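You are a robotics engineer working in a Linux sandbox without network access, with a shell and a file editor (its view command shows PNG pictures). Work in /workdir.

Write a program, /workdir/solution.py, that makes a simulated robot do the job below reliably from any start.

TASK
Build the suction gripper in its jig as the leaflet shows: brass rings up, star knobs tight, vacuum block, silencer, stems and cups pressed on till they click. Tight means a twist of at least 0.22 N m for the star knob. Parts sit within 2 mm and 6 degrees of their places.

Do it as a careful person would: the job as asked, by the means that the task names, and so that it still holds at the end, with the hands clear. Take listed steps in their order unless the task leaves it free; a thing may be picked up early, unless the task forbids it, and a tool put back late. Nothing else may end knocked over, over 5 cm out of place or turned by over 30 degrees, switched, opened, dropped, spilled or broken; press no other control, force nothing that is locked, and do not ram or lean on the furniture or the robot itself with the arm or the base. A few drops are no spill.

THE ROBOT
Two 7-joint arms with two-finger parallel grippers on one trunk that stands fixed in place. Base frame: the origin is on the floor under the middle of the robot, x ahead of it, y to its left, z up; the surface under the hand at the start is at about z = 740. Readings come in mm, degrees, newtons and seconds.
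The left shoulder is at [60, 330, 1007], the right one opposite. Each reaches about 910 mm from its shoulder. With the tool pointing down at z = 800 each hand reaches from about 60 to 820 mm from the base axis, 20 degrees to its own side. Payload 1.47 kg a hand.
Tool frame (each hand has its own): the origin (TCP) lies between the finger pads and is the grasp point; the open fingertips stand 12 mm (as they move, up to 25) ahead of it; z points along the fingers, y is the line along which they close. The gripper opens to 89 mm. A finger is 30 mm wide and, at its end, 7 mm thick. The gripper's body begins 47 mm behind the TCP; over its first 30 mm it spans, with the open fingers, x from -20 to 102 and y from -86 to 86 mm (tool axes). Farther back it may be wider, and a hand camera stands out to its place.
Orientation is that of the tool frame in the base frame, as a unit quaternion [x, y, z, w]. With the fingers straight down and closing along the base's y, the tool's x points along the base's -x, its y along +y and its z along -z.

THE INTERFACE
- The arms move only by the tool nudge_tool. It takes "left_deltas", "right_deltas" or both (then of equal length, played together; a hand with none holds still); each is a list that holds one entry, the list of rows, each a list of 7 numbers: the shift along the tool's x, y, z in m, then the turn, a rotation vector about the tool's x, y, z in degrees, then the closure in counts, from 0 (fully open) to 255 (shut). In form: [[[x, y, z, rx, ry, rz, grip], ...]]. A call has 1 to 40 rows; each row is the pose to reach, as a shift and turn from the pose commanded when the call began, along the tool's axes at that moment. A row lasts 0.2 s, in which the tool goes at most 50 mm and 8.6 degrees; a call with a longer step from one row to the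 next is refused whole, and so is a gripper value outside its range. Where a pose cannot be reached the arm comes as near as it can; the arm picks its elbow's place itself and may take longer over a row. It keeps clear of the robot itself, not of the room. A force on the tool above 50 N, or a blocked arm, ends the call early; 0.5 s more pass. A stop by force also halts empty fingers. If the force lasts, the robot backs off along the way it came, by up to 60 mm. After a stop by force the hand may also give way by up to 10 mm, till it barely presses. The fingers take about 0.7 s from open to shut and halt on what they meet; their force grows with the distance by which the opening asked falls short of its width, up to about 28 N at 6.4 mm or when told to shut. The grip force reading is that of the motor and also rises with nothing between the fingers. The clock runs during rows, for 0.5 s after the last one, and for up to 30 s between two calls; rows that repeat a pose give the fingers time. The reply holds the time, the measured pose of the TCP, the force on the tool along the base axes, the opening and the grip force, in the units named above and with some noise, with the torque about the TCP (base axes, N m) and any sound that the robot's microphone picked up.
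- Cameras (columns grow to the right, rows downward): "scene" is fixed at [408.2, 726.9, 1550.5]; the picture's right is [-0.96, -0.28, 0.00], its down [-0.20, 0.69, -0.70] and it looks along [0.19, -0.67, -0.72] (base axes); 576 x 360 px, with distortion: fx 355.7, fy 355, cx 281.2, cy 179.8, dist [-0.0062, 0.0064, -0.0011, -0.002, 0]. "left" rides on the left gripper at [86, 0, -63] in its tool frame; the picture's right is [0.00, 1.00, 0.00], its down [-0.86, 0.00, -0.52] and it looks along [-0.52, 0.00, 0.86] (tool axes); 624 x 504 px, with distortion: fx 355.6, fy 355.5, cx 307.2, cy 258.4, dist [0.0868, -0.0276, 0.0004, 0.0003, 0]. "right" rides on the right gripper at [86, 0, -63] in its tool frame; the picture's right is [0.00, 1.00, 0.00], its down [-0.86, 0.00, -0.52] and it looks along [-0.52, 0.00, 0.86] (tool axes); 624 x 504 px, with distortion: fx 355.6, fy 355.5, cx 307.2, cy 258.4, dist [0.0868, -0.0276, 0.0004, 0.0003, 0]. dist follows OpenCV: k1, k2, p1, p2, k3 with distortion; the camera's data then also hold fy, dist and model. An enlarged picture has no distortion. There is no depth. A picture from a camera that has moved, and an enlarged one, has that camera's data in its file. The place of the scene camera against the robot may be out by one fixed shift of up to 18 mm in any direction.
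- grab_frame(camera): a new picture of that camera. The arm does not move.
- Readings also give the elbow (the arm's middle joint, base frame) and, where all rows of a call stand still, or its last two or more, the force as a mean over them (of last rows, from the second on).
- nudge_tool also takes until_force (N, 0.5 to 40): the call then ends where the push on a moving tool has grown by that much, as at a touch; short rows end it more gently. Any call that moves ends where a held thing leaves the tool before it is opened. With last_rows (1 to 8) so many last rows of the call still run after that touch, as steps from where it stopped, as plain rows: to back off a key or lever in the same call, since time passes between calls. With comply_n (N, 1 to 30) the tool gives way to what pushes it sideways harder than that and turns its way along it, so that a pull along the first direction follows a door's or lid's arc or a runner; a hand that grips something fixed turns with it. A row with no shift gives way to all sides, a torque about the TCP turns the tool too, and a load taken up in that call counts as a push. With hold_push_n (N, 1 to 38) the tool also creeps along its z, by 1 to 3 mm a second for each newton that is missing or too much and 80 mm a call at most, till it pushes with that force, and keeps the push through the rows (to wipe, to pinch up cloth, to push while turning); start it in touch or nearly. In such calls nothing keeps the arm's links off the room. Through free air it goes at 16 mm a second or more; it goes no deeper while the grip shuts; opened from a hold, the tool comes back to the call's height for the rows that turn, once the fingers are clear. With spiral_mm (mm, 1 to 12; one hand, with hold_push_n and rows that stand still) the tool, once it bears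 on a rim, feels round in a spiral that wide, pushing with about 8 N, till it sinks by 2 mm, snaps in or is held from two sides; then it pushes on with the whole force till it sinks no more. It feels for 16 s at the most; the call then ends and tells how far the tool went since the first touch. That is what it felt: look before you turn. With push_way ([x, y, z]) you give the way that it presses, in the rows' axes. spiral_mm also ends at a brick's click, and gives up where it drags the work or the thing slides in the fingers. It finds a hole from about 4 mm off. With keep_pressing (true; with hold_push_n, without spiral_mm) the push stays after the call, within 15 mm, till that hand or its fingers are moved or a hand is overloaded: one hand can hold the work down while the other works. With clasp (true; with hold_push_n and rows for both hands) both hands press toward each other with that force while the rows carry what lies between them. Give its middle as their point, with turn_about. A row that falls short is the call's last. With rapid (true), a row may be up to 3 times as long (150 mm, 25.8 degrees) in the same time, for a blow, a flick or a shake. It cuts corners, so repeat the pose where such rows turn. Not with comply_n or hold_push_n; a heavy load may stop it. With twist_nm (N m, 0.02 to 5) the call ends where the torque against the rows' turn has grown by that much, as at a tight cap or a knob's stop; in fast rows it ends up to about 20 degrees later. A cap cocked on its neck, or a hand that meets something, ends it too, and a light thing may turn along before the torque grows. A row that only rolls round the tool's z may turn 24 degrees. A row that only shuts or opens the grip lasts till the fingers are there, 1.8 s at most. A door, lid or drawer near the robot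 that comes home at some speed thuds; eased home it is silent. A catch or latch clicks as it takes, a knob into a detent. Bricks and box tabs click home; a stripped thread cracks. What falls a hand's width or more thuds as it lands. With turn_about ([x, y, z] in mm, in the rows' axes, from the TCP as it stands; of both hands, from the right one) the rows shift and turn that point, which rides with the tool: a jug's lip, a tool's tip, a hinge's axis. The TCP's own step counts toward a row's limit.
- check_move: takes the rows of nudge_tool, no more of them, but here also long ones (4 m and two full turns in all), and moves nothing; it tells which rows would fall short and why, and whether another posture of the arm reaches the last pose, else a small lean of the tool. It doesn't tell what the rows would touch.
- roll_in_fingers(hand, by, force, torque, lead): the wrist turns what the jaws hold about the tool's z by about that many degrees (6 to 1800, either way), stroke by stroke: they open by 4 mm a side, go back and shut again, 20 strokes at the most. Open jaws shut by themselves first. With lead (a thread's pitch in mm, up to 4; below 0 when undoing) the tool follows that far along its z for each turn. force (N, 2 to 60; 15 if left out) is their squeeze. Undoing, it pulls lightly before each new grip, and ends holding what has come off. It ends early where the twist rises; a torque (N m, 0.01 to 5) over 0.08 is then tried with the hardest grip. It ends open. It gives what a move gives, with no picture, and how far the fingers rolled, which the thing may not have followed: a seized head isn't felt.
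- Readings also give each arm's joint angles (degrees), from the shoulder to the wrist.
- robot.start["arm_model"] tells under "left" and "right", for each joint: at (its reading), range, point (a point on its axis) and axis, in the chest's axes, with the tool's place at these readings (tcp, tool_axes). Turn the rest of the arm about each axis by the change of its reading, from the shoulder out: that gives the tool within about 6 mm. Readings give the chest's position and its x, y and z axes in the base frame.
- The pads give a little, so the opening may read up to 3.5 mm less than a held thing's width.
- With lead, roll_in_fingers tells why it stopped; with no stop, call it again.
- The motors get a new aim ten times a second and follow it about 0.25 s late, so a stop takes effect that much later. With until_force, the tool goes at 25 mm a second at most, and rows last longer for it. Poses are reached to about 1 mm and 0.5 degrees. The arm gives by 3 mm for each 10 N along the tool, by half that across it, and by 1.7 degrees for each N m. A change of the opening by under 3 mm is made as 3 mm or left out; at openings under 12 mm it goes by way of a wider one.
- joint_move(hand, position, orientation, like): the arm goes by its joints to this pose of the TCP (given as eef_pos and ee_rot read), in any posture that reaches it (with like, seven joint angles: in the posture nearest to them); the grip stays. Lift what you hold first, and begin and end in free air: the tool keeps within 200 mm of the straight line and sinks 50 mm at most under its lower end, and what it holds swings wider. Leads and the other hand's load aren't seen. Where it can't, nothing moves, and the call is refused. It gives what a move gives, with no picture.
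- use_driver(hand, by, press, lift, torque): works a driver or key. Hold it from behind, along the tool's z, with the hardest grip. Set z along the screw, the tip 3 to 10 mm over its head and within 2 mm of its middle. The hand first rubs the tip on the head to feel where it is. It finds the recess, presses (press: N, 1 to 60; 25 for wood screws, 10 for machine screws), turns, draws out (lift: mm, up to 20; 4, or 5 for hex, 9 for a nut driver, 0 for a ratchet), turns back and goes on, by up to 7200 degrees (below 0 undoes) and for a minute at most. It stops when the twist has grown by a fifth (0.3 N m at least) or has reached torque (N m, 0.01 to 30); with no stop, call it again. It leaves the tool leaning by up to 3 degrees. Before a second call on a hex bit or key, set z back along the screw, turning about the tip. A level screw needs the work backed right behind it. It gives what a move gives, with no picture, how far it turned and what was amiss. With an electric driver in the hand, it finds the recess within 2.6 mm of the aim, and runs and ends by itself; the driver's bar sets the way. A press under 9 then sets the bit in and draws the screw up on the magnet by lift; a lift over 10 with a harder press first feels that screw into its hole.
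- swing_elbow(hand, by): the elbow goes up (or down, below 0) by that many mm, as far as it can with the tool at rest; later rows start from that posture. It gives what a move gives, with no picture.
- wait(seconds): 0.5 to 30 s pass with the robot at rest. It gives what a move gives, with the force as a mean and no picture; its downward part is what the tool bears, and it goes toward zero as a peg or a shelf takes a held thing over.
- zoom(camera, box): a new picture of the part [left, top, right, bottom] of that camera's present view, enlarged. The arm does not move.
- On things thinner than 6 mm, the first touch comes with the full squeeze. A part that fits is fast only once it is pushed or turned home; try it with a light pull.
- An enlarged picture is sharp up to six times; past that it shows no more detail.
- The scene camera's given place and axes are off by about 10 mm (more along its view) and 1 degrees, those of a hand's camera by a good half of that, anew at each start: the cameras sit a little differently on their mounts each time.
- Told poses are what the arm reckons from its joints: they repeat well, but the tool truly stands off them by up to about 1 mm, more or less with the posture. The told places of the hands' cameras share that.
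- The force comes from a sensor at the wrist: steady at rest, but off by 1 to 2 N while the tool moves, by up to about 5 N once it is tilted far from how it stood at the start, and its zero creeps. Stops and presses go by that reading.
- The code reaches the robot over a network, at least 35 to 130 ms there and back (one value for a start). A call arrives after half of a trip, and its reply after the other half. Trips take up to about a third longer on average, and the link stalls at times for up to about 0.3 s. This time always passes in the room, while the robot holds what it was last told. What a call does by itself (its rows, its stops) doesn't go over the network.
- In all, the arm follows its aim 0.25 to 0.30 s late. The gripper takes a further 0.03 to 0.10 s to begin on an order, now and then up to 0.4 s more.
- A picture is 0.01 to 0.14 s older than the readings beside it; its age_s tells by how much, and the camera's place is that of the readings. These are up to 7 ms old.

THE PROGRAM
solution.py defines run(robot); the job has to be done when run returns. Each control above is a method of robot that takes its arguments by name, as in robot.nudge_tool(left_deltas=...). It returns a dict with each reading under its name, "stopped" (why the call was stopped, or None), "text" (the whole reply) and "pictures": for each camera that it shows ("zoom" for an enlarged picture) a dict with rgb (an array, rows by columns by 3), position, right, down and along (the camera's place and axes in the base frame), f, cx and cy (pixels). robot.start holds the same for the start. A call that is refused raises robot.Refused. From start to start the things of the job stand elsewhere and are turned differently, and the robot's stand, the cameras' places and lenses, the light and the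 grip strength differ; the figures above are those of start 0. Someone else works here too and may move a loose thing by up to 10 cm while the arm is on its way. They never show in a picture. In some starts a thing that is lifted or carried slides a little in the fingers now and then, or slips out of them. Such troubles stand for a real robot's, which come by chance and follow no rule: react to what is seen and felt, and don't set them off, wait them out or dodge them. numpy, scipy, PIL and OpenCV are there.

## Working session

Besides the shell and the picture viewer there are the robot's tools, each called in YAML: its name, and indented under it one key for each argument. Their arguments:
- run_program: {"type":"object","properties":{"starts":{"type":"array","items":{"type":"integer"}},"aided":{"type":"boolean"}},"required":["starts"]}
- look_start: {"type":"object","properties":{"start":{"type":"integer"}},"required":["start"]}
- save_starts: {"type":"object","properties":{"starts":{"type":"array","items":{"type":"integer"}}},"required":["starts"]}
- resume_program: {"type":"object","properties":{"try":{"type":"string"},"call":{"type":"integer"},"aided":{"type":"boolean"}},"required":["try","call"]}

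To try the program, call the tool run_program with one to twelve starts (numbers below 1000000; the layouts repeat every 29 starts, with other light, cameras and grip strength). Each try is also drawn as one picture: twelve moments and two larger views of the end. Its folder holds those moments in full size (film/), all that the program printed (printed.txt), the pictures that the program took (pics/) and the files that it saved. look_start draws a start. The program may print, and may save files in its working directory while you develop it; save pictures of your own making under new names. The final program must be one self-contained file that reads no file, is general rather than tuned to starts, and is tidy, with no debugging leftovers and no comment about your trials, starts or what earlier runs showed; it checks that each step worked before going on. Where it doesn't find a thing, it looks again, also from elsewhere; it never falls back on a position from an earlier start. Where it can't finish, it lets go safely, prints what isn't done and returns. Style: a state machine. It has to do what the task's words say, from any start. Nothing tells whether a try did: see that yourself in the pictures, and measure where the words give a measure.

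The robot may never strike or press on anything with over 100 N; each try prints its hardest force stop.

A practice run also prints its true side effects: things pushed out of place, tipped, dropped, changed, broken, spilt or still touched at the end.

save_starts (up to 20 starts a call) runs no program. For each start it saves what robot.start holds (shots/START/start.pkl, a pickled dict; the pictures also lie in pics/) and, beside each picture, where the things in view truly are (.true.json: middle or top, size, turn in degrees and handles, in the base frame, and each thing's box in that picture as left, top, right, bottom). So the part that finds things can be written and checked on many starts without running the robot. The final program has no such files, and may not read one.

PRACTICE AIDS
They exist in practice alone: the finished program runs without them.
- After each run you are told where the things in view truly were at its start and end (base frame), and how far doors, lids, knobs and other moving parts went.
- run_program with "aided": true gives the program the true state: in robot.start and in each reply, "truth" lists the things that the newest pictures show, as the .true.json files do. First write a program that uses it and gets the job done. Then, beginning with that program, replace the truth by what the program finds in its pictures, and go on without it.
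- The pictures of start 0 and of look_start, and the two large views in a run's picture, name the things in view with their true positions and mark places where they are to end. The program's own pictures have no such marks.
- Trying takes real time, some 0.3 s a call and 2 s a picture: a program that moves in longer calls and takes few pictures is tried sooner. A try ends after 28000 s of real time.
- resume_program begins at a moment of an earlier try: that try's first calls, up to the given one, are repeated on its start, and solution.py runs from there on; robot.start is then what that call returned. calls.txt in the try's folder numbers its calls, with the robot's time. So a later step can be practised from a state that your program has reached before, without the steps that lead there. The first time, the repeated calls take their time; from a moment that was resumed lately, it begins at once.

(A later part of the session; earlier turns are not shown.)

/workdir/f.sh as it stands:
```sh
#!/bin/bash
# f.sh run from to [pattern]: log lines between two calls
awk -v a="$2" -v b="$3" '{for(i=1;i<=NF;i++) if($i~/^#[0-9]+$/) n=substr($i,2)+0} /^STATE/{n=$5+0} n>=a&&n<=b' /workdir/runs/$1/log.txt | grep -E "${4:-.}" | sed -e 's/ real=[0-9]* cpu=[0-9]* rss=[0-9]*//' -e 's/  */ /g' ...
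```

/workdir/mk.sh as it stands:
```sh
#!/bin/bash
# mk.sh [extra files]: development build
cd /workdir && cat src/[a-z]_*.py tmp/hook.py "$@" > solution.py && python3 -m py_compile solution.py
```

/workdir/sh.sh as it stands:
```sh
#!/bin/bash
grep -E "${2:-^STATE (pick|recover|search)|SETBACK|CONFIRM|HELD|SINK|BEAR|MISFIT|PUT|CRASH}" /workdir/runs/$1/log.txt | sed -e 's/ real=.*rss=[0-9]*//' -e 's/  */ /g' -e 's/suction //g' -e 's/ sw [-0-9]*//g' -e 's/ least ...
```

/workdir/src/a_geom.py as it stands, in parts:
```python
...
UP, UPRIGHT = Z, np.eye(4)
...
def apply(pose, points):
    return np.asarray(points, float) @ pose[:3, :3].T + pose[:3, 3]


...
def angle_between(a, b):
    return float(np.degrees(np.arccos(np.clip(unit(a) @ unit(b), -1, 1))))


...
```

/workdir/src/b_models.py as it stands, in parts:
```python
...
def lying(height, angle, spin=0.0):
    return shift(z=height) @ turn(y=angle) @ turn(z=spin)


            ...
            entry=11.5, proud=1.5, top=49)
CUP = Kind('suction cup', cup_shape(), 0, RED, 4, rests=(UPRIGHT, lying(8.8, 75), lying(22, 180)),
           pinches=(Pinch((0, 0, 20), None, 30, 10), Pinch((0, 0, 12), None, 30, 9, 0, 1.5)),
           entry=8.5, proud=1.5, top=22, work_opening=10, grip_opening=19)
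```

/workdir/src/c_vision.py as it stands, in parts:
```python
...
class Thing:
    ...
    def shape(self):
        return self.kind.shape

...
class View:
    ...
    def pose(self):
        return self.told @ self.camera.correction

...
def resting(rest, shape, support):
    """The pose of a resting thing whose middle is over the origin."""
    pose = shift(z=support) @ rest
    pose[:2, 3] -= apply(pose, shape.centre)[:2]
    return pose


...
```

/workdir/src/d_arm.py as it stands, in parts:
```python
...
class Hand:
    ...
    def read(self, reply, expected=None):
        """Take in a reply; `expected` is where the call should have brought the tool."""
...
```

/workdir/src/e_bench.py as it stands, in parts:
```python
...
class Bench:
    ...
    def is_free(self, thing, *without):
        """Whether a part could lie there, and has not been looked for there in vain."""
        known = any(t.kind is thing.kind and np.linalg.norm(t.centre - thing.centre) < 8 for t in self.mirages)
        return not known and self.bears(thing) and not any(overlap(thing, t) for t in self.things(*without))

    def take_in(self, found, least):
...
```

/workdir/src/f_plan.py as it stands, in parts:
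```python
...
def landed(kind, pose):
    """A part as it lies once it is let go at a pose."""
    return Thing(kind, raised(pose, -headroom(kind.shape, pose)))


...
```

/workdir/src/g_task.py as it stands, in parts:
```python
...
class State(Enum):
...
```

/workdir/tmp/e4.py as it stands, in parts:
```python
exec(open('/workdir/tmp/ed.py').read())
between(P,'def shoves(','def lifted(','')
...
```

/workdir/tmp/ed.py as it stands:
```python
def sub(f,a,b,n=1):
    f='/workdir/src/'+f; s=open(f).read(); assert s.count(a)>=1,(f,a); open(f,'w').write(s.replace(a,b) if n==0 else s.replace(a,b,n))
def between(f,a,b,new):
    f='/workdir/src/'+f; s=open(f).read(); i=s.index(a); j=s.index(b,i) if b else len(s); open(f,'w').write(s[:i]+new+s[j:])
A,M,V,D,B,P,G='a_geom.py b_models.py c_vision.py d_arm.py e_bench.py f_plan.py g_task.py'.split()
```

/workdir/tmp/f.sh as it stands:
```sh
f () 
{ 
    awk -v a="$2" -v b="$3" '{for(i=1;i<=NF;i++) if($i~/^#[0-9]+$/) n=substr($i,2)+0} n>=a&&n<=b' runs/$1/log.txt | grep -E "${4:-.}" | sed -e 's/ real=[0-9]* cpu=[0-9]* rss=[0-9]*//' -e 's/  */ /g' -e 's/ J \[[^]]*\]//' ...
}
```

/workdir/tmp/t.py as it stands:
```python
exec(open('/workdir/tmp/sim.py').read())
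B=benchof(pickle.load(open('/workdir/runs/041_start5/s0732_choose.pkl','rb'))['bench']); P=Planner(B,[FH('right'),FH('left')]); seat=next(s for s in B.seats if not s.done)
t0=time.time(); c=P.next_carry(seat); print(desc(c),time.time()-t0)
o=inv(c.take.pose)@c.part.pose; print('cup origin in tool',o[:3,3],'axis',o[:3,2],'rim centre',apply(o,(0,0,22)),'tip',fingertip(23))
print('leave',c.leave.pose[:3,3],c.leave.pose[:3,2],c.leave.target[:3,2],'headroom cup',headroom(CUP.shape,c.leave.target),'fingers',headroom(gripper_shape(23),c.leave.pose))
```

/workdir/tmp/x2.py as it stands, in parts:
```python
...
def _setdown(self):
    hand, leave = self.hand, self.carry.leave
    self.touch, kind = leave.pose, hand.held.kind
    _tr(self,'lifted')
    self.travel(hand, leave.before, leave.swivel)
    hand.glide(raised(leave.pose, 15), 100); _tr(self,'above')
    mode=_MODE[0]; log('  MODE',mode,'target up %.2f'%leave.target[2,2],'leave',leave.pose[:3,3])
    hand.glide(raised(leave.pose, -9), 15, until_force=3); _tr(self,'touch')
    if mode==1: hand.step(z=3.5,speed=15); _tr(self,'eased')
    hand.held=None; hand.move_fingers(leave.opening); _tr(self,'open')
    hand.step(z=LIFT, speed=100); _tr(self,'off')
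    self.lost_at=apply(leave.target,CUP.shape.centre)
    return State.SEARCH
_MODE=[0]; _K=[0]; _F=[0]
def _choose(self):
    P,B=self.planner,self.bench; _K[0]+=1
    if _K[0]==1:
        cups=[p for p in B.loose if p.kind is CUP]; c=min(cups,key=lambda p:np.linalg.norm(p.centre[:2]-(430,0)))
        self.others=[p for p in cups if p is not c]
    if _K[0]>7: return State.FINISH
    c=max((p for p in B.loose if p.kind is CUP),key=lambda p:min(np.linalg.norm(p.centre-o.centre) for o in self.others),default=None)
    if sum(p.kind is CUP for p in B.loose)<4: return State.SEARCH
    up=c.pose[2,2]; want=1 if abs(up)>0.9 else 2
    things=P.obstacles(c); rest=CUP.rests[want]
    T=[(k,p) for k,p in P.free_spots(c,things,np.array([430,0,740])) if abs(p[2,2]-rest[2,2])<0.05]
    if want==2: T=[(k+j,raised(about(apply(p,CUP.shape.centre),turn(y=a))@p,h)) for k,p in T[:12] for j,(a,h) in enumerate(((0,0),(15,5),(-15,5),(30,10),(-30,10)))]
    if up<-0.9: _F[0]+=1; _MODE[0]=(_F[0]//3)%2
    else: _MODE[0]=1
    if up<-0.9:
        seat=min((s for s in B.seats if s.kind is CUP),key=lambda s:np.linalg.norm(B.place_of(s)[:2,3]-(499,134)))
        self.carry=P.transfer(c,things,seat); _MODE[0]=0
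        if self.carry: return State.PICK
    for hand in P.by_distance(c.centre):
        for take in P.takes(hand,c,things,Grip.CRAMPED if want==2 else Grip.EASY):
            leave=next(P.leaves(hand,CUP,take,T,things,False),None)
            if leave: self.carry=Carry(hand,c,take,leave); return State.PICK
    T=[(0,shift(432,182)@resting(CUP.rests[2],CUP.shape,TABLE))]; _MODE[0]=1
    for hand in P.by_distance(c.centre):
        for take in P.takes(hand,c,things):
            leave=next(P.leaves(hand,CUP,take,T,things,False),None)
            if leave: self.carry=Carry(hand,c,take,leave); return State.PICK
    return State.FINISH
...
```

```bash
cd /workdir && cat > tmp/e.py <<'E'
exec(open('/workdir/tmp/ed.py').read())
sub(M,"RED, 4, rests=(UPRIGHT, lying(8.8, 75), lying(22, 180)),","RED, 4,\n           rests=(UPRIGHT, lying(8.8, 75), lying(19.5, 103), lying(22, 180)),")
sub(B,'''        known = any(t.kind is thing.kind and np.linalg.norm(t.centre - thing.centre) < 8 for t in self.mirages)
''','''        known = any(t.kind is thing.kind and np.linalg.norm(t.centre - thing.centre) < 8
                    and angle_between(t.pose[:3, 2], thing.pose[:3, 2]) < 12 for t in self.mirages)
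''')
E
python3 tmp/e.py; python3 tmp/t.py; python3 - <<'E'
s=open('/workdir/tmp/x2.py').read()
s=s.replace("rest=CUP.rests[want]","rest=CUP.rests[3 if want==2 else 1]").replace("resting(CUP.rests[2],","resting(CUP.rests[3],")
s=s.replace("    self.lost_at=apply(leave.target,CUP.shape.centre)\n    return State.SEARCH","    if -0.5<leave.target[2,2]<0: self.bench.loose.append(landed(kind,leave.target)); return State.CHOOSE\n    self.lost_at=apply(leave.target,CUP.shape.centre)\n    return State.SEARCH")
s=s.replace("_K[0]>7","_K[0]>12")
open('/workdir/tmp/x2.py','w').write(s)
E
./mk.sh tmp/x2.py
```

```text
suction cup  l at [432. 182.] tilt 20 w 30/42 sw 0 cost 3.0 -> SPOT [437. 191.] tilt 57 hd -120 op 42 sw 0 cost 5.8 25.629637718200684
cup origin in tool [1.9  0.   7.71] axis [0.34 0.   0.94] rim centre [ 9.42  0.   28.39] tip 24.76
leave [441.11 197.77 768.11] [-0.42 -0.73 -0.54] [-0.49 -0.84 -0.22] headroom cup 6.074877890729681 fingers 2.0460585772755167
```

run_program:
  starts: [5]
  aided: true

```text
start 5: the program ran to its end; ended at 500 s after 331 calls; force stops 0; side effects: none; picture: runs/046_start5/film.png
truly, at the start (base frame, mm): main beam middle [367.0, 403.0, 769.0], turned -80.0 degrees; cross arm middle [695.0, 229.0, 746.0], turned 154.0 degrees; cross arm middle [497.0, 366.0, 746.0], turned 124.0 degrees; cup stem middle [452.0, -372.0, 749.0], turned -125.0 degrees; suction cup middle [537.0, -282.0, 751.0], turned -103.0 degrees; cup stem middle [545.0, -199.0, 749.0], turned -69.0 degrees; suction cup middle [705.0, -173.0, 751.0], turned 48.0 degrees; star knob middle [391.0, 186.0, 751.0], turned -136.0 degrees; cup stem middle [679.0, -46.0, 749.0], turned -73.0 degrees; suction cup middle [712.0, 48.0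, 751.0], turned -64.0 degrees; cup stem middle [393.0, -5.0, 749.0], turned -153.0 degrees; suction cup middle [428.0, -91.0, 751.0], turned 28.0 degrees; star knob middle [464.0, 525.0, 751.0], turned -172.0 degrees; vacuum block middle [685.0, -275.0, 752.0], turned -17.0 degrees; silencer middle [516.0, -349.0, 748.0], turned -30.0 degrees
truly, at the end (base frame, mm): 
Not done: main beam, cross arm, cross arm, star knob, star knob, vacuum block, silencer, cup stem, cup stem, cup stem, cup stem, suction cup, suction cup, suction cup, suction cup
```

```bash
cd /workdir && W=150 ./sh.sh 046_start5 '^STATE (pick|fin)|TRUTH (touch|off)|CRASH|SETBACK|CONFIRM.*cup (q|GONE)' | sed -e 's/CONFIRM.*\(| cup [qG]\)/CONFIRM \1/'
```

```text
STATE pick t=125.0 call 67 cup r at [426. -92. 751.] q 0.87 tilt 20 w 30/42 cost 1.3 -> SPOT [431. 97. 755.] tilt 55 op 42 cost 4.9
 TRUTH touch [423.0, 101.0, 753.0] tilt 75 in tool [ 4. 0.5 29.4] op 23.1 F [-0.6 0. 0.6]
 TRUTH off [418.0, 99.0, 752.0] tilt 74 in tool [-47.2 4.7 60.5] op 41.5 F [-0.5 0. 0.1]
STATE pick t=171.3 call 98 cup l at [419. 99. 752.] q 0.99 tilt 20 w 30/42 cost 1.0 least -1.5 -> SPOT [ 428. -108. 777.] tilt 56 op 42 cost 9.9
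 TRUTH touch [422.0, -109.0, 767.0] tilt 151 in tool [ 9.4 1.2 15.5] op 22.8 F [-0.1 -0.5 -0.1]
 TRUTH off [411.0, -110.0, 751.0] tilt 180 in tool [-58.7 2.4 48. ] op 42.2 F [ 0.2 -0.1 -0.7]
STATE pick t=209.5 call 129 cup r at [ 411. -109. 751.] q 1.00 tilt 20 w 30/42 cost 3.0 -> SPOT [422. 91. 766.] tilt 57 op 42 cost 5.7
 TRUTH touch [422.0, 102.0, 762.0] tilt 103 in tool [ 6.7 0.2 17.8] op 22.1 F [ 0.2 -0.4 0.7]
 TRUTH off [416.0, 98.0, 752.0] tilt 74 in tool [-49.8 -5.7 50.7] op 42.5 F [-0.1 -0.1 -0.1]
STATE pick t=252.9 call 155 cup l at [422. 102. 757.] q 0.00 tilt 0 w 30/42 cost 0.0 least -1.5 -> SPOT [428. 102. 783.] tilt 48 op 42 cost 12.9
STATE pick t=261.2 call 160 cup l at [416. 98. 751.] q 0.85 tilt 20 w 30/42 cost 1.0 least -1.5 -> SPOT [ 428. -108. 777.] tilt 57 op 42 cost 9.9
 TRUTH touch [422.0, -109.0, 768.0] tilt 151 in tool [10. 1.3 15.7] op 23.1 F [ 0.6 0.2 -0.2]
 TRUTH off [422.0, -109.0, 771.0] tilt 151 in tool [-36.1 4.5 46.2] op 42.5 F [ 0.4 0.2 -0.7]
STATE pick t=294.4 call 192 cup r at [ 410. -108. 751.] q 1.00 tilt 20 w 30/42 cost 3.0 -> SPOT [422. 91. 766.] tilt 57 op 42 cost 5.7
 TRUTH touch [422.0, 102.0, 762.0] tilt 103 in tool [ 6.5 -0.1 17.8] op 22.1 F [-0.1 -0.6 0.9]
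 TRUTH off [419.0, 96.0, 752.0] tilt 74 in tool [-51.2 -2.9 47.7] op 42.5 F [ 0. -0.5 0.1]
STATE pick t=338.4 call 218 cup l at [422. 102. 757.] q 0.00 tilt 0 w 30/42 cost 0.0 least -1.5 -> SPOT [428. 102. 783.] tilt 48 op 42 cost 12.9
STATE pick t=346.5 call 223 cup l at [419. 97. 751.] q 0.86 tilt 20 w 30/42 cost 1.0 least -1.5 -> SPOT [ 428. -108. 777.] tilt 57 op 42 cost 9.9
 TRUTH touch [422.0, -109.0, 766.0] tilt 151 in tool [ 8.8 0.6 16.3] op 22.8 F [ 0.4 0.1 -0.4]
 TRUTH off [410.0, -109.0, 751.0] tilt 180 in tool [-59.4 1.1 46.3] op 42.2 F [ 0.9 -0.1 -0.7]
STATE pick t=380.9 call 255 cup r at [ 409. -108. 751.] q 0.99 tilt 20 w 30/42 cost 3.0 -> SPOT [422. 91. 766.] tilt 57 op 42 cost 5.7
SETBACK Setback('the fingers did not close on the part as they should')
STATE pick t=415.5 call 269 cup r at [434. -12. 751.] q 0.99 tilt 20 w 30/42 cost 3.0 -> SPOT [422. 91. 766.] tilt 57 op 42 cost 5.7
 TRUTH touch [422.0, 102.0, 762.0] tilt 103 in tool [ 6.1 -0.1 17.3] op 22.4 F [ 0.4 -0.4 0.4]
 TRUTH off [417.0, 99.0, 752.0] tilt 74 in tool [-49.8 -5.3 50.6] op 42.2 F [-0.2 -0.1 -0.1]
STATE pick t=452.1 call 293 cup l at [422. 102. 757.] q 0.00 tilt 0 w 30/42 cost 0.0 least -1.5 -> SPOT [428. 102. 783.] tilt 48 op 42 cost 12.9
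STATE pick t=461.1 call 298 cup l at [416. 99. 752.] q 0.88 tilt 20 w 30/42 cost 1.0 least -1.5 -> SPOT [ 428. -108. 777.] tilt 56 op 42 cost 9.9
 TRUTH touch [422.0, -109.0, 766.0] tilt 151 in tool [ 8.8 0.8 16.3] op 23.1 F [ 0.8 0.2 -0.7]
 TRUTH off [422.0, -109.0, 770.0] tilt 151 in tool [-36.4 1. 47. ] op 42.5 F [ 0.7 0.1 -0.8]
STATE finish t=494.4 call 330 
```

```bash
cd /workdir && awk 'length>120' src/*.py; cp -r src old/src_047; ./mk.sh tmp/stress.py; python3 -c "import ast;ast.parse(open('solution.py').read())"
```

```text
(no output)
```

run_program:
  starts: [7,8,9,10,11,12]
  aided: true

```text
start 7: the program ran to its end; ended at 1463 s after 727 calls; force stops 0; side effects: none; picture: runs/047_start7/film.png
truly, at the start (base frame, mm): main beam middle [477.0, 467.0, 769.0], turned 39.0 degrees; cross arm middle [407.0, 80.0, 746.0], turned 163.0 degrees; cross arm middle [762.0, 310.0, 746.0], turned -5.0 degrees; cup stem middle [422.0, -165.0, 749.0], turned -163.0 degrees; suction cup middle [494.0, -181.0, 751.0], turned -88.0 degrees; cup stem middle [563.0, -426.0, 749.0], turned -59.0 degrees; suction cup middle [702.0, -235.0, 751.0], turned -88.0 degrees; star knob middle [680.0, 136.0, 751.0], turned 158.0 degrees; cup stem middle [654.0, -49.0, 749.0], turned -29.0 degrees; suction cup middle [729.0, -90.0, 751.0], turned -14.0 degrees; cup stem middle [364.0, -242.0, 749.0], turned 180.0 degrees; suction cup middle [370.0, -135.0, 751.0], turned 21.0 degrees; star knob middle [506.0, 191.0, 751.0], turned 26.0 degrees; vacuum block middle [434.0, -61.0, 752.0], turned 64.0 degrees; silencer middle [559.0, -297.0, 748.0], turned -46.0 degrees
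truly, at the end (base frame, mm): main beam middle [570.0, 0.0, 783.0], turned 89.0 degrees; cross arm middle [569.0, -85.0, 796.0], turned -90.0 degrees; cross arm middle [571.0, 85.0, 796.0], turned 90.0 degrees; cup stem middle [641.0, 85.0, 815.0], turned -87.0 degrees; suction cup middle [641.0, 85.0, 842.0], turned -59.0 degrees; cup stem middle [499.0, -85.0, 815.0], turned 130.0 degrees; suction cup middle [639.0, -85.0, 842.0], turned -136.0 degrees; star knob middle [569.0, -85.0, 813.0], turned 86.0 degrees; cup stem middle [501.0, 86.0, 815.0], turned -146.0 degrees; suction cup middle [501.0, 86.0, 842.0], turned -123.0 degrees; cup stem middle [639.0, -85.0, 815.0], turned -105.0 degrees; suction cup middle [499.0, -85.0, 842.0], turned 20.0 degrees; star knob middle [571.0, 85.0, 813.0], turned 11.0 degrees; vacuum block middle [570.0, 0.0, 802.0], turned -91.0 degrees; silencer middle [570.0, 0.0, 823.0], turned 164.0 degrees
The suction gripper is built.

start 8: the program ran to its end; ended at 3143 s after 1177 calls; force stops 0; side effects: tg knob1 on the floor; picture: runs/047_start8/film.png
truly, at the start (base frame, mm): main beam middle [391.0, 352.0, 769.0], turned -81.0 degrees; cross arm middle [397.0, -41.0, 746.0], turned 123.0 degrees; cross arm middle [719.0, 45.0, 746.0], turned 11.0 degrees; cup stem middle [736.0, -109.0, 749.0], turned -102.0 degrees; suction cup middle [708.0, -239.0, 751.0], turned -42.0 degrees; cup stem middle [495.0, -251.0, 749.0], turned 164.0 degrees; suction cup middle [373.0, -165.0, 751.0], turned -35.0 degrees; star knob middle [439.0, 112.0, 751.0], turned 36.0 degrees; cup stem middle [476.0, -363.0, 749.0], turned -84.0 degrees; suction cup middle [469.0, -464.0, 751.0], turned 144.0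 degrees; cup stem middle [541.0, -257.0, 749.0], turned 167.0 degrees; suction cup middle [474.0, -191.0, 751.0], turned 65.0 degrees; star knob middle [739.0, 424.0, 751.0], turned 53.0 degrees; vacuum block middle [567.0, -453.0, 752.0], turned -121.0 degrees; silencer middle [652.0, -178.0, 748.0], turned -115.0 degrees
truly, at the end (base frame, mm): main beam middle [653.0, 115.0, 769.0], turned 139.0 degrees; cross arm middle [588.0, 170.0, 782.0], turned -40.0 degrees; cross arm middle [718.0, 60.0, 782.0], turned 152.0 degrees; cup stem middle [736.0, -109.0, 749.0], turned -102.0 degrees; suction cup middle [708.0, -239.0, 751.0], turned -42.0 degrees; cup stem middle [495.0, -251.0, 749.0], turned 164.0 degrees; star knob middle [588.0, 170.0, 799.0], turned -119.0 degrees; cup stem middle [476.0, -363.0, 749.0], turned -84.0 degrees; suction cup middle [469.0, -464.0, 751.0], turned 144.0 degrees; cup stem middle [541.0, -257.0, 749.0], turned 167.0 degrees; suction cup middle [474.0, -191.0, 751.0], turned 65.0 degrees; vacuum block middle [567.0, -453.0, 752.0], turned -121.0 degrees; silencer middle [702.0, -343.0, 748.0], turned -90.0 degrees
Not done: cross arm, star knob, vacuum block, silencer, cup stem, cup stem, cup stem, cup stem, suction cup, suction cup, suction cup, suction cup

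start 9: the program ran to its end; ended at 3117 s after 1183 calls; force stops 0; side effects: none; picture: runs/047_start9/film.png
truly, at the start (base frame, mm): main beam middle [367.0, 202.0, 769.0], turned -79.0 degrees; cross arm middle [662.0, 49.0, 746.0], turned 163.0 degrees; cross arm middle [473.0, 331.0, 746.0], turned -176.0 degrees; cup stem middle [329.0, -311.0, 749.0], turned 58.0 degrees; suction cup middle [336.0, -102.0, 751.0], turned -78.0 degrees; cup stem middle [592.0, 56.0, 749.0], turned -172.0 degrees; suction cup middle [410.0, -133.0, 751.0], turned 5.0 degrees; star knob middle [683.0, 331.0, 751.0], turned 17.0 degrees; cup stem middle [369.0, -380.0, 749.0], turned -141.0 degrees; suction cup middle [409.0, -65.0, 751.0], turned 55.0 degrees; cup stem middle [530.0, -394.0, 749.0], turned -89.0 degrees; suction cup middle [711.0, -322.0, 751.0], turned -106.0 degrees; star knob middle [598.0, 286.0, 751.0], turned -23.0 degrees; vacuum block middle [392.0, -213.0, 752.0], turned 87.0 degrees; silencer middle [539.0, -243.0, 748.0], turned 140.0 degrees
truly, at the end (base frame, mm): main beam middle [520.0, 0.0, 783.0], turned 90.0 degrees; cross arm middle [520.0, -85.0, 796.0], turned -89.0 degrees; cross arm middle [520.0, 85.0, 796.0], turned -90.0 degrees; cup stem middle [450.0, -86.0, 815.0], turned -136.0 degrees; suction cup middle [590.0, 86.0, 842.0], turned 49.0 degrees; cup stem middle [590.0, 86.0, 815.0], turned -89.0 degrees; suction cup middle [590.0, -84.0, 842.0], turned 6.0 degrees; star knob middle [520.0, 85.0, 813.0], turned -51.0 degrees; cup stem middle [590.0, -84.0, 815.0], turned -90.0 degrees; suction cup middle [144.0, -87.0, 58.0], turned 152.0 degrees; suction cup middle [555.0, -49.0, 762.0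], turned -144.0 degrees; star knob middle [520.0, -85.0, 813.0], turned -48.0 degrees; vacuum block middle [520.0, 0.0, 802.0], turned -90.0 degrees; silencer middle [520.0, 0.0, 823.0], turned -178.0 degrees
Not done: suction cup, suction cup

start 10: the program ran to its end; ended at 2781 s after 1166 calls; force stops 0; side effects: tg knob0 on the floor; picture: runs/047_start10/film.png
truly, at the start (base frame, mm): main beam middle [373.0, 218.0, 769.0], turned 75.0 degrees; cross arm middle [689.0, 58.0, 746.0], turned 163.0 degrees; cross arm middle [627.0, 227.0, 746.0], turned -86.0 degrees; cup stem middle [401.0, -113.0, 749.0], turned -152.0 degrees; suction cup middle [511.0, 121.0, 751.0], turned 162.0 degrees; cup stem middle [529.0, -483.0, 749.0], turned 73.0 degrees; suction cup middle [633.0, -222.0, 751.0], turned -130.0 degrees; star knob middle [662.0, 308.0, 751.0], turned 166.0 degrees; cup stem middle [418.0, -255.0, 749.0], turned 87.0 degrees; suction cup middle [517.0, -240.0, 751.0], turned -66.0 degrees; cup stem middle [418.0, -177.0, 749.0], turned -167.0 degrees; suction cup middle [490.0, -338.0, 751.0], turned -96.0 degrees; star knob middle [553.0, 370.0, 751.0], turned 104.0 degrees; vacuum block middle [368.0, -25.0, 752.0], turned -173.0 degrees; silencer middle [664.0, -409.0, 748.0], turned 15.0 degrees
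truly, at the end (base frame, mm): main beam middle [520.0, -50.0, 783.0], turned -90.0 degrees; cross arm middle [520.0, -135.0, 796.0], turned 90.0 degrees; cross arm middle [520.0, 35.0, 796.0], turned 90.0 degrees; cup stem middle [401.0, -113.0, 749.0], turned -152.0 degrees; suction cup middle [428.0, 139.0, 752.0], turned 110.0 degrees; cup stem middle [529.0, -483.0, 749.0], turned 73.0 degrees; suction cup middle [633.0, -222.0, 751.0], turned -130.0 degrees; cup stem middle [418.0, -255.0, 749.0], turned 87.0 degrees; suction cup middle [517.0, -240.0, 751.0], turned -66.0 degrees; cup stem middle [418.0, -177.0, 749.0], turned -167.0 degrees; suction cup middle [490.0, -338.0, 751.0], turned -96.0 degrees; star knob middle [520.0, -135.0, 813.0], turned 114.0 degrees; vacuum block middle [368.0, -25.0, 752.0], turned -173.0 degrees; silencer middle [664.0, -409.0, 748.0], turned 15.0 degrees
Not done: star knob, vacuum block, silencer, cup stem, cup stem, cup stem, cup stem, suction cup, suction cup, suction cup, suction cup

start 11: the program ran to its end; ended at 1379 s after 717 calls; force stops 0; side effects: none; picture: runs/047_start11/film.png
truly, at the start (base frame, mm): main beam middle [474.0, 215.0, 769.0], turned 14.0 degrees; cross arm middle [649.0, 233.0, 746.0], turned 175.0 degrees; cross arm middle [494.0, 465.0, 746.0], turned 88.0 degrees; cup stem middle [429.0, -386.0, 749.0], turned -153.0 degrees; suction cup middle [523.0, -432.0, 751.0], turned 80.0 degrees; cup stem middle [638.0, -61.0, 749.0], turned -100.0 degrees; suction cup middle [532.0, -494.0, 751.0], turned -14.0 degrees; star knob middle [559.0, 342.0, 751.0], turned -75.0 degrees; cup stem middle [507.0, -203.0, 749.0], turned -134.0 degrees; suction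 cup middle [420.0, -245.0, 751.0], turned -135.0 degrees; cup stem middle [443.0, -98.0, 749.0], turned 157.0 degrees; suction cup middle [487.0, -321.0, 751.0], turned 135.0 degrees; star knob middle [290.0, 70.0, 751.0], turned 51.0 degrees; vacuum block middle [388.0, 23.0, 752.0], turned 171.0 degrees; silencer middle [663.0, -390.0, 748.0], turned 42.0 degrees; gripper leaflet middle [808.0, 19.0, 873.0], turned -84.0 degrees
truly, at the end (base frame, mm): main beam middle [520.0, -50.0, 783.0], turned -91.0 degrees; cross arm middle [521.0, 35.0, 796.0], turned 90.0 degrees; cross arm middle [519.0, -135.0, 796.0], turned 90.0 degrees; cup stem middle [451.0, 35.0, 815.0], turned 143.0 degrees; suction cup middle [449.0, -135.0, 842.0], turned 80.0 degrees; cup stem middle [449.0, -135.0, 815.0], turned 176.0 degrees; suction cup middle [451.0, 35.0, 842.0], turned -11.0 degrees; star knob middle [521.0, 35.0, 813.0], turned -107.0 degrees; cup stem middle [589.0, -135.0, 815.0], turned -79.0 degrees; suction cup middle [589.0, -135.0, 842.0], turned -136.0 degrees; cup stem middle [591.0, 35.0, 815.0], turned 64.0 degrees; suction cup middle [591.0, 35.0, 842.0], turned 135.0 degrees; star knob middle [519.0, -135.0, 813.0], turned 12.0 degrees; vacuum block middle [520.0, -50.0, 802.0], turned -90.0 degrees; silencer middle [520.0, -50.0, 823.0], turned 179.0 degrees
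The suction gripper is built.

start 12: the program ran to its end; ended at 1665 s after 809 calls; force stops 0; side effects: none; picture: runs/047_start12/film.png
truly, at the start (base frame, mm): main beam middle [517.0, 360.0, 769.0], turned -173.0 degrees; cross arm middle [513.0, 280.0, 746.0], turned 99.0 degrees; cross arm middle [807.0, 352.0, 746.0], turned 159.0 degrees; cup stem middle [545.0, -78.0, 749.0], turned 142.0 degrees; suction cup middle [486.0, -13.0, 751.0], turned 42.0 degrees; cup stem middle [539.0, -213.0, 749.0], turned 133.0 degrees; suction cup middle [503.0, 59.0, 751.0], turned 72.0 degrees; star knob middle [692.0, 379.0, 751.0], turned -111.0 degrees; cup stem middle [612.0, -276.0, 749.0], turned -107.0 degrees; suction cup middle [614.0, -105.0, 751.0], turned 49.0 degrees; cup stem middle [516.0, -351.0, 749.0], turned -124.0 degrees; suction cup middle [406.0, 84.0, 751.0], turned -128.0 degrees; star knob middle [530.0, 439.0, 751.0], turned -101.0 degrees; vacuum block middle [485.0, 135.0, 752.0], turned 136.0 degrees; silencer middle [420.0, -111.0, 748.0], turned 65.0 degrees
truly, at the end (base frame, mm): main beam middle [620.0, 100.0, 783.0], turned -91.0 degrees; cross arm middle [619.0, 15.0, 796.0], turned 90.0 degrees; cross arm middle [620.0, 185.0, 796.0], turned 90.0 degrees; cup stem middle [690.0, 185.0, 815.0], turned 78.0 degrees; suction cup middle [549.0, 15.0, 842.0], turned 41.0 degrees; cup stem middle [689.0, 15.0, 815.0], turned -102.0 degrees; suction cup middle [690.0, 185.0, 842.0], turned 73.0 degrees; star knob middle [621.0, 185.0, 813.0], turned 9.0 degrees; cup stem middle [549.0, 15.0, 815.0], turned 122.0 degrees; suction cup middle [689.0, 15.0, 842.0], turned 48.0 degrees; cup stem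 middle [550.0, 185.0, 815.0], turned 30.0 degrees; suction cup middle [550.0, 185.0, 842.0], turned -128.0 degrees; star knob middle [619.0, 15.0, 813.0], turned -168.0 degrees; vacuum block middle [620.0, 100.0, 802.0], turned -91.0 degrees; silencer middle [620.0, 100.0, 823.0], turned 4.0 degrees
The suction gripper is built.
```

```bash
cd /workdir; W=170 ./sh.sh 047_start8 'LETGO|GOT|^STATE (pick|recover|search|finish)|SETBACK|MISFIT|SEATED|thud' | awk 'NR>20 && NR<=75'
```

```text
STATE pick t=216.6 call 132 cross arm r at [668. 29. 746.] q 0.96 tilt 10 w 25/37 cost 1.7 -> seat [570. 36. 790.] tilt 10 op 37 cost 0.6
 SEATED q 0.91 truth d [ 0.1 -1.3 -0. ] tilt 0
 MISFIT cross arm [0.6 0. 0. 0.1]
STATE pick t=259.6 call 153 star knob r at [438. 113. 751.] q 0.74 tilt 0 w 38/50 cost 0.0 -> seat [ 571. -134. 809.] tilt 0 op 50 cost 0.0
 SEATED q 0.96 truth d [ 0.3 -0.9 -0. ] tilt 0
 MISFIT star knob [0.4 7.3 0. 0. ]
 SEATED q 0.98 truth d [-0.7 -0.9 0.3] tilt 0
 MISFIT star knob [ 0.3 -0. 0. 0. ]
STATE pick t=467.2 call 187 star knob l at [739. 426. 751.] q 0.87 tilt 0 w 38/50 cost 0.0 -> seat [569. 36. 809.] tilt 0 op 50 cost 0.0
 488.4 #198 l _insert [568.4 35.9 905.4] err [ 0.2 -0. -0.4] F [ 0.6 0.2 -0.2] op 52.0 J [ 30 26 0 93 0 61 121] heard: thud, thud
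 489.8 #199 l move_fingers [568.4 36. 905.4] err [ 0.1 0.1 -0.3] F [ 0.6 0.2 -0.3] op 0.0 J [ 30 26 0 93 0 61 121] heard: thud
 LETGO star knob u 0.99 at [ -1.3 84.1 143.9]
STATE recover t=489.8 call 199 Dropped('let go on purpose')
 MISFIT star knob [ 0.6 71.2 0.1 0. ]
STATE search t=492.8 call 201 
 SEATED q 0.00 truth d [ 2.6 -168.7 -7. ] tilt 0
STATE search t=497.7 call 205 
 GOT star knob [ 11.3 -64.9 87.9] up 1.00 q 0.70 truth d [-11.6 -22. -14.9] tilt 0
STATE pick t=505.0 call 212 star knob r at [ 582. -113. 828.] q 0.70 tilt 2 w 38/50 cost 0.4 -> seat [569. 36. 809.] tilt 2 op 50 cost 0.0
STATE search t=527.1 call 217 
 GOT star knob [ 1.2 -61.6 94.1] up 0.99 q 0.65 truth d [ -1.5 -25.2 -21.1] tilt 0
STATE pick t=546.3 call 228 star knob r at [ 572. -110. 834.] q 0.65 tilt 0 w 38/50 cost 0.0 -> seat [569. 36. 809.] tilt 7 op 50 cost 0.0
STATE search t=568.6 call 232 
 GOT star knob [ 1.3 -85. 93.7] up 1.00 q 0.62 truth d [ -1.7 -1.8 -20.7] tilt 0
STATE pick t=573.7 call 237 star knob r at [ 572. -133. 834.] q 0.62 tilt 0 w 38/50 cost 0.0 -> seat [569. 36. 809.] tilt 0 op 50 cost 0.0
STATE search t=587.9 call 241 
 GOT star knob [ 0.3 -85.3 81.6] up -1.00 q 0.63 truth d [-0.7 -1.5 -8.6] tilt 0
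STATE pick t=606.2 call 254 star knob r at [ 571. -133. 822.] q 0.63 tilt 32 w 38/50 cost 2.6 -> SPOT [571. 172. 765.] tilt 58 op 50 cost 5.1
SETBACK Dropped('a part slipped out of the fingers')
STATE recover t=658.1 call 262 Dropped('a part slipped out of the fingers')
STATE search t=661.0 call 264 
 GOT star knob [-11.3 -78.6 94.1] up 0.99 q 0.66 truth d [ 11. -8.2 -21.1] tilt 0
STATE pick t=699.7 call 283 star knob r at [ 559. -127. 834.] q 0.66 tilt 0 w 38/50 cost 0.0 -> seat [569. 36. 809.] tilt 9 op 50 cost 0.0
SETBACK Setback('the fingers did not close on the part as they should')
STATE recover t=721.4 call 290 Setback('the fingers did not close on the part as they should')
STATE search t=724.4 call 292 
 GOT star knob [-11.5 -78.5 94.8] up 0.99 q 0.67 truth d [ 11.1 -8.3 -21.8] tilt 0
STATE pick t=753.4 call 309 star knob r at [ 559. -127. 835.] q 0.67 tilt 1 w 38/50 cost 0.0 -> seat [569. 36. 809.] tilt 10 op 50 cost 0.0
STATE search t=770.3 call 313 
 GOT star knob [-4.6 15.7 66.6] up 0.05 q 0.61 truth d [ 4.6 -102.5 6.4] tilt 0
STATE pick t=787.6 call 323 star knob r at [565. -32. 807.] q 0.61 tilt 10 w 38/50 cost 1.1 -> seat [569. 36. 809.] tilt 77 op 50 cost 0.0
STATE search t=806.9 call 327 
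 GOT star knob [ 0.7 -78.9 96.2] up 0.92 q 0.65 truth d [ -1.1 -7.9 -23.2] tilt 0
STATE pick t=809.4 call 331 star knob r at [ 571. -127. 836.] q 0.65 tilt 1 w 38/50 cost 0.0 -> seat [569. 36. 809.] tilt 22 op 50 cost 0.0
STATE search t=825.7 call 335 
 GOT star knob [ 0.2 -85.6 81.3] up -1.00 q 0.61 truth d [-0.5 -1.2 -8.3] tilt 0
STATE pick t=831.4 call 341 star knob r at [ 571. -134. 821.] q 0.61 tilt 32 w 38/50 cost 2.7 -> SPOT [571. 172. 759.] tilt 59 op 50 cost 2.1
SETBACK Dropped('a part slipped out of the fingers')
STATE recover t=878.2 call 349 Dropped('a part slipped out of the fingers')
STATE search t=881.1 call 351 
 GOT star knob [ 4.6 -9.5 67.4] up 0.03 q 0.65 truth d [ -4.7 -77.3 5.6] tilt 0
STATE pick t=883.3 call 357 star knob r at [575. -58. 807.] q 0.65 tilt 10 w 38/50 cost 1.1 -> seat [569. 36. 809.] tilt 78 op 50 cost 0.0
STATE search t=903.8 call 361 
 GOT star knob [ 0.1 -78.2 96.5] up 0.86 q 0.69 truth d [ -0.4 -8.6 -23.5] tilt 0
STATE pick t=942.7 call 375 star knob r at [ 570. -126. 837.] q 0.69 tilt 0 w 38/50 cost 0.3 -> seat [569. 36. 809.] tilt 31 op 50 cost 0.0
```

```bash
cd /workdir && W=150 ./sh.sh 047_start10 'LETGO|GOT|^STATE (pick|recover|search|finish)|SETBACK|thud' | awk 'NR>8' | head -40; echo; W=150 ./sh.sh 047_start9 'LETGO|GOT|^STATE (pick|recover|search|finish)|SETBACK|thud' | tail -32
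```

```text
 GOT cup [-93.1 190.9 11.5] up 0.26 q 0.98 truth d [ 1. -1.9 0.5] tilt 75
 GOT cross arm [ -7.6 176.8 6. ] up -1.00 q 0.88 truth d [ 0.5 -1.8 -0. ] tilt 180
STATE pick t=163.5 call 105 cross arm l at [512. 128. 746.] q 0.88 tilt 0 w 25/37 cost 1.3 -> SPOT [402. -80. 940.] tilt 90 op 37 cost 9.4
STATE pick t=258.0 call 143 star knob l at [662. 309. 751.] q 0.92 tilt 0 w 38/50 cost 0.0 -> seat [ 520. -135. 809.] tilt 0 op 50 cost 0.0
 279.0 #154 l _insert [ 529.7 -122.7 895.9] err [-0.5 -0.1 -0.2] F [0.5 0. 0.2] op 50.7 J [ 44 41 0 70 0 69 151] heard: thud
 LETGO star knob u 0.88 at [ 9.6 -73.6 135.2]
STATE recover t=280.4 call 155 Dropped('let go on purpose')
STATE search t=283.3 call 157 
 GOT star knob [ 7.2 -3.2 68. ] up -0.00 q 0.62 truth d [ 25.7 422.2 -57. ] tilt 0
STATE pick t=295.7 call 167 star knob r at [527. -52. 808.] q 0.62 tilt 10 w 38/50 cost 0.7 -> seat [ 520. -135. 809.] tilt 80 op 50 cost 0.0
STATE search t=309.9 call 172 
 GOT star knob [25.8 -4.6 58. ] up -0.00 q 0.63 truth d [ 7.1 423.6 -47. ] tilt 0
STATE pick t=313.6 call 176 star knob l at [546. -54. 798.] q 0.63 tilt 20 w 38/50 cost 1.8 -> seat [ 520. -135. 809.] tilt 70 op 50 cost 0.2
STATE search t=328.6 call 181 
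 GOT star knob [ 14.2 423.9 32.1] up 1.00 q 0.68 truth d [ 18.9 -4.9 -21.1] tilt 0
STATE pick t=419.6 call 233 star knob l at [534. 375. 772.] q 0.68 tilt 0 w 38/50 cost 0.0 -> seat [ 520. -135. 809.] tilt 5 op 50 cost 0.0
STATE pick t=437.6 call 238 star knob l at [550. 374. 757.] q 0.80 tilt 0 w 38/50 cost 0.7 -> seat [ 520. -135. 809.] tilt 4 op 50 cost 0.0
STATE pick t=440.6 call 242 star knob l at [553. 370. 751.] q 0.88 tilt 0 w 38/50 cost 0.7 -> seat [ 520. -135. 809.] tilt 0 op 50 cost 0.0
STATE pick t=650.9 call 275 star knob l at [553. 371. 751.] q 0.94 tilt 0 w 38/50 cost 0.0 -> seat [520. 35. 809.] tilt 1 op 50 cost 0.0
STATE search t=656.1 call 279 
 GOT star knob [332.9 457.5 11.3] up -1.00 q 0.94 truth d [ 0.2 -0.6 -0.3] tilt 180
STATE pick t=677.1 call 298 star knob l at [853. 409. 751.] q 0.94 tilt 32 w 38/50 cost 2.0 -> SPOT [531. 177. 765.] tilt 58 op 50 cost 5.1
STATE pick t=704.8 call 313 star knob l at [522. 172. 758.] q 0.00 tilt 0 w 38/50 cost 0.0 -> seat [520. 35. 809.] tilt 90 op 50 cost 0.1
 720.1 #324 l _insert [523. 45.4 942.3] err [ 0.4 0. -0.4] F [ 0.1 1.7 -1. ] op 50.4 J [ 5 34 -1 107 82 97 -142] heard: thud, thud, thud, thud
 721.5 #325 l move_fingers [523. 45.4 942.3] err [ 0.3 0. -0.3] F [ 0.1 1.6 -0.9] op 0.0 J [ 5 34 -1 107 82 97 -142] heard: thud, thud, thud, thud
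 LETGO star knob u 0.56 at [ 0.3 84.6 197.7]
STATE recover t=721.5 call 325 Dropped('let go on purpose')
STATE search t=722.7 call 326 
STATE search t=729.2 call 331 
 GOT star knob [-6. 10.5 67.5] up 0.03 q 0.66 truth d [ 5.8 -96.6 5.5] tilt 0
STATE pick t=733.2 call 336 star knob r at [514. -38. 807.] q 0.66 tilt 10 w 38/50 cost 1.0 -> seat [520. 35. 809.] tilt 78 op 50 cost 0.0
STATE search t=754.1 call 341 
 GOT star knob [ 0.8 -76.4 94.5] up 0.98 q 0.67 truth d [ -1. -9.6 -21.5] tilt 0
STATE pick t=757.2 call 345 star knob r at [ 521. -125. 834.] q 0.67 tilt 0 w 38/50 cost 0.0 -> seat [520. 35. 809.] tilt 10 op 50 cost 0.0
STATE search t=772.7 call 349 
 GOT star knob [ 22.8 -86.3 94.6] up 0.99 q 0.61 truth d [-22.9 0.3 -21.6] tilt 0
STATE pick t=791.4 call 359 star knob r at [ 543. -135. 835.] q 0.61 tilt 1 w 38/50 cost 0.0 -> seat [520. 35. 809.] tilt 7 op 50 cost 0.0
STATE search t=811.0 call 363 
 GOT star knob [ 17.9 -70. 93.9] up 0.99 q 0.68 truth d [-18.1 -16. -20.9] tilt 0
STATE pick t=830.2 call 372 star knob r at [ 538. -119. 834.] q 0.68 tilt 0 w 38/50 cost 0.0 -> seat [520. 35. 809.] tilt 6 op 50 cost 0.0

STATE search t=2042.2 call 860 
 GOT cup [ 35.6 -49.4 21.3] up 0.28 q 0.98 truth d [-0.5 0.9 0.7] tilt 74
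 GOT cup [ 35.5 -48.8 45.6] up 0.26 q 0.67 truth d [ -0.4 0.3 -23.6] tilt 74
STATE pick t=2078.7 call 867 cup r at [555. -49. 786.] q 0.67 tilt 0 w 29/35 cost 6.1 least -1.5 -> SPOT [643. -23. 749.] tilt 0 op 41 cost 1.8
STATE search t=2147.9 call 871 
 GOT cup [ 36. -32.2 41.2] up 0.26 q 0.60 truth d [ -0.9 -16.3 -19.2] tilt 74
STATE pick t=2184.8 call 883 cup r at [556. -33. 781.] q 0.60 tilt 10 w 30/36 cost 8.2 least -1.5 -> seat [450. -86. 832.] tilt 85 op 42 cost 0.0
STATE search t=2225.5 call 887 
 GOT cup [ 36.2 -48.2 46.7] up 0.01 q 0.70 truth d [ -1.1 -0.3 -24.7] tilt 74
STATE pick t=2231.3 call 893 cup r at [556. -49. 787.] q 0.70 tilt 0 w 29/35 cost 5.5 least -1.5 -> SPOT [652. -29. 760.] tilt 15 op 41 cost 2.8
STATE search t=2292.3 call 897 
SETBACK Setback('the arm did not get through')
STATE recover t=2419.2 call 940 Setback('the arm did not get through')
STATE search t=2420.7 call 941 
SETBACK Setback('the arm did not get through')
STATE recover t=2550.1 call 986 Setback('the arm did not get through')
STATE search t=2551.4 call 987 
SETBACK Setback('the arm did not get through')
STATE recover t=2662.6 call 1029 Setback('the arm did not get through')
STATE search t=2664.8 call 1030 
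 GOT cup [ 39.1 -46.8 46.9] up -0.22 q 0.62 truth d [ -4. -1.7 -24.9] tilt 74
STATE pick t=2736.4 call 1050 cup r at [559. -47. 787.] q 0.62 tilt 20 w 30/36 cost 9.1 least -1.5 -> seat [450. -86. 832.] tilt 83 op 42 cost 0.3
STATE search t=2761.3 call 1054 
SETBACK Setback('the arm did not get through')
STATE recover t=2881.2 call 1096 Setback('the arm did not get through')
STATE search t=2883.3 call 1097 
SETBACK Setback('the arm did not get through')
STATE recover t=2996.1 call 1138 Setback('the arm did not get through')
STATE search t=2997.5 call 1139 
SETBACK Setback('the arm did not get through')
STATE recover t=3112.2 call 1181 Setback('the arm did not get through')
STATE finish t=3113.6 call 1182 
```

```bash
cd /workdir && W=260 ./f.sh 047_start9 930 942 | grep -v view | head -20; grep -c REFUSED runs/047_start*/log.txt; grep -h REFUSED runs/047_start*/log.txt | sed 's/[0-9]\+/N/g' | cut -c1-200 | sort | uniq -c
```

```text
 2415.0 #931 r drive [ 564.6 198.4 1001.9] err [-0.4 0.4 0.3] F [-0.4 0. -0.1] op 35.1 
 CONFIRM 
 REFUSED joint_move it found no way there; nothing moved
 2416.9 #935 r drive [405.3 243.9 981.3] err [ 0.4 0.1 -0.5] F [-0.9 0.5 0.1] op 35.1 
 REFUSED joint_move it found no way there; nothing moved
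 2418.1 #937 r drive [333.6 246.9 976.9] err [-0.6 0.3 0.4] F [-1. 0. 0.3] op 35.1 
 REFUSED joint_move it found no way there; nothing moved
 2419.2 #939 r drive [301.8 244.7 975.9] err [0.3 0.1 0.3] F [-0.4 -0.5 -0.2] op 35.1 
 REFUSED joint_move it found no way there; nothing moved
SETBACK Setback('the arm did not get through')
STATE recover t=2419.2 call 940 Setback('the arm did not get through')
 2420.7 #941 r move_fingers [301.3 245.1 976.2] err [-0.3 0.5 0.5] F [-0.6 -0.2 0. ] op 47.3 
STATE search t=2420.7 call 941 
 2422.7 #942 r drive [ 555.8 -90.1 1001.8] err [-0.3 -0.4 0.3] F [-0.7 0.2 0.3] op 47.3 
 CONFIRM suction cup q 0.87 moved 0.4 truth d [-0.3 1. 0.7] tilt 74
runs/047_start10/log.txt:2
runs/047_start11/log.txt:2
runs/047_start12/log.txt:7
runs/047_start7/log.txt:2
runs/047_start8/log.txt:1
runs/047_start9/log.txt:27
     41     REFUSED joint_move it found no way there; nothing moved
```

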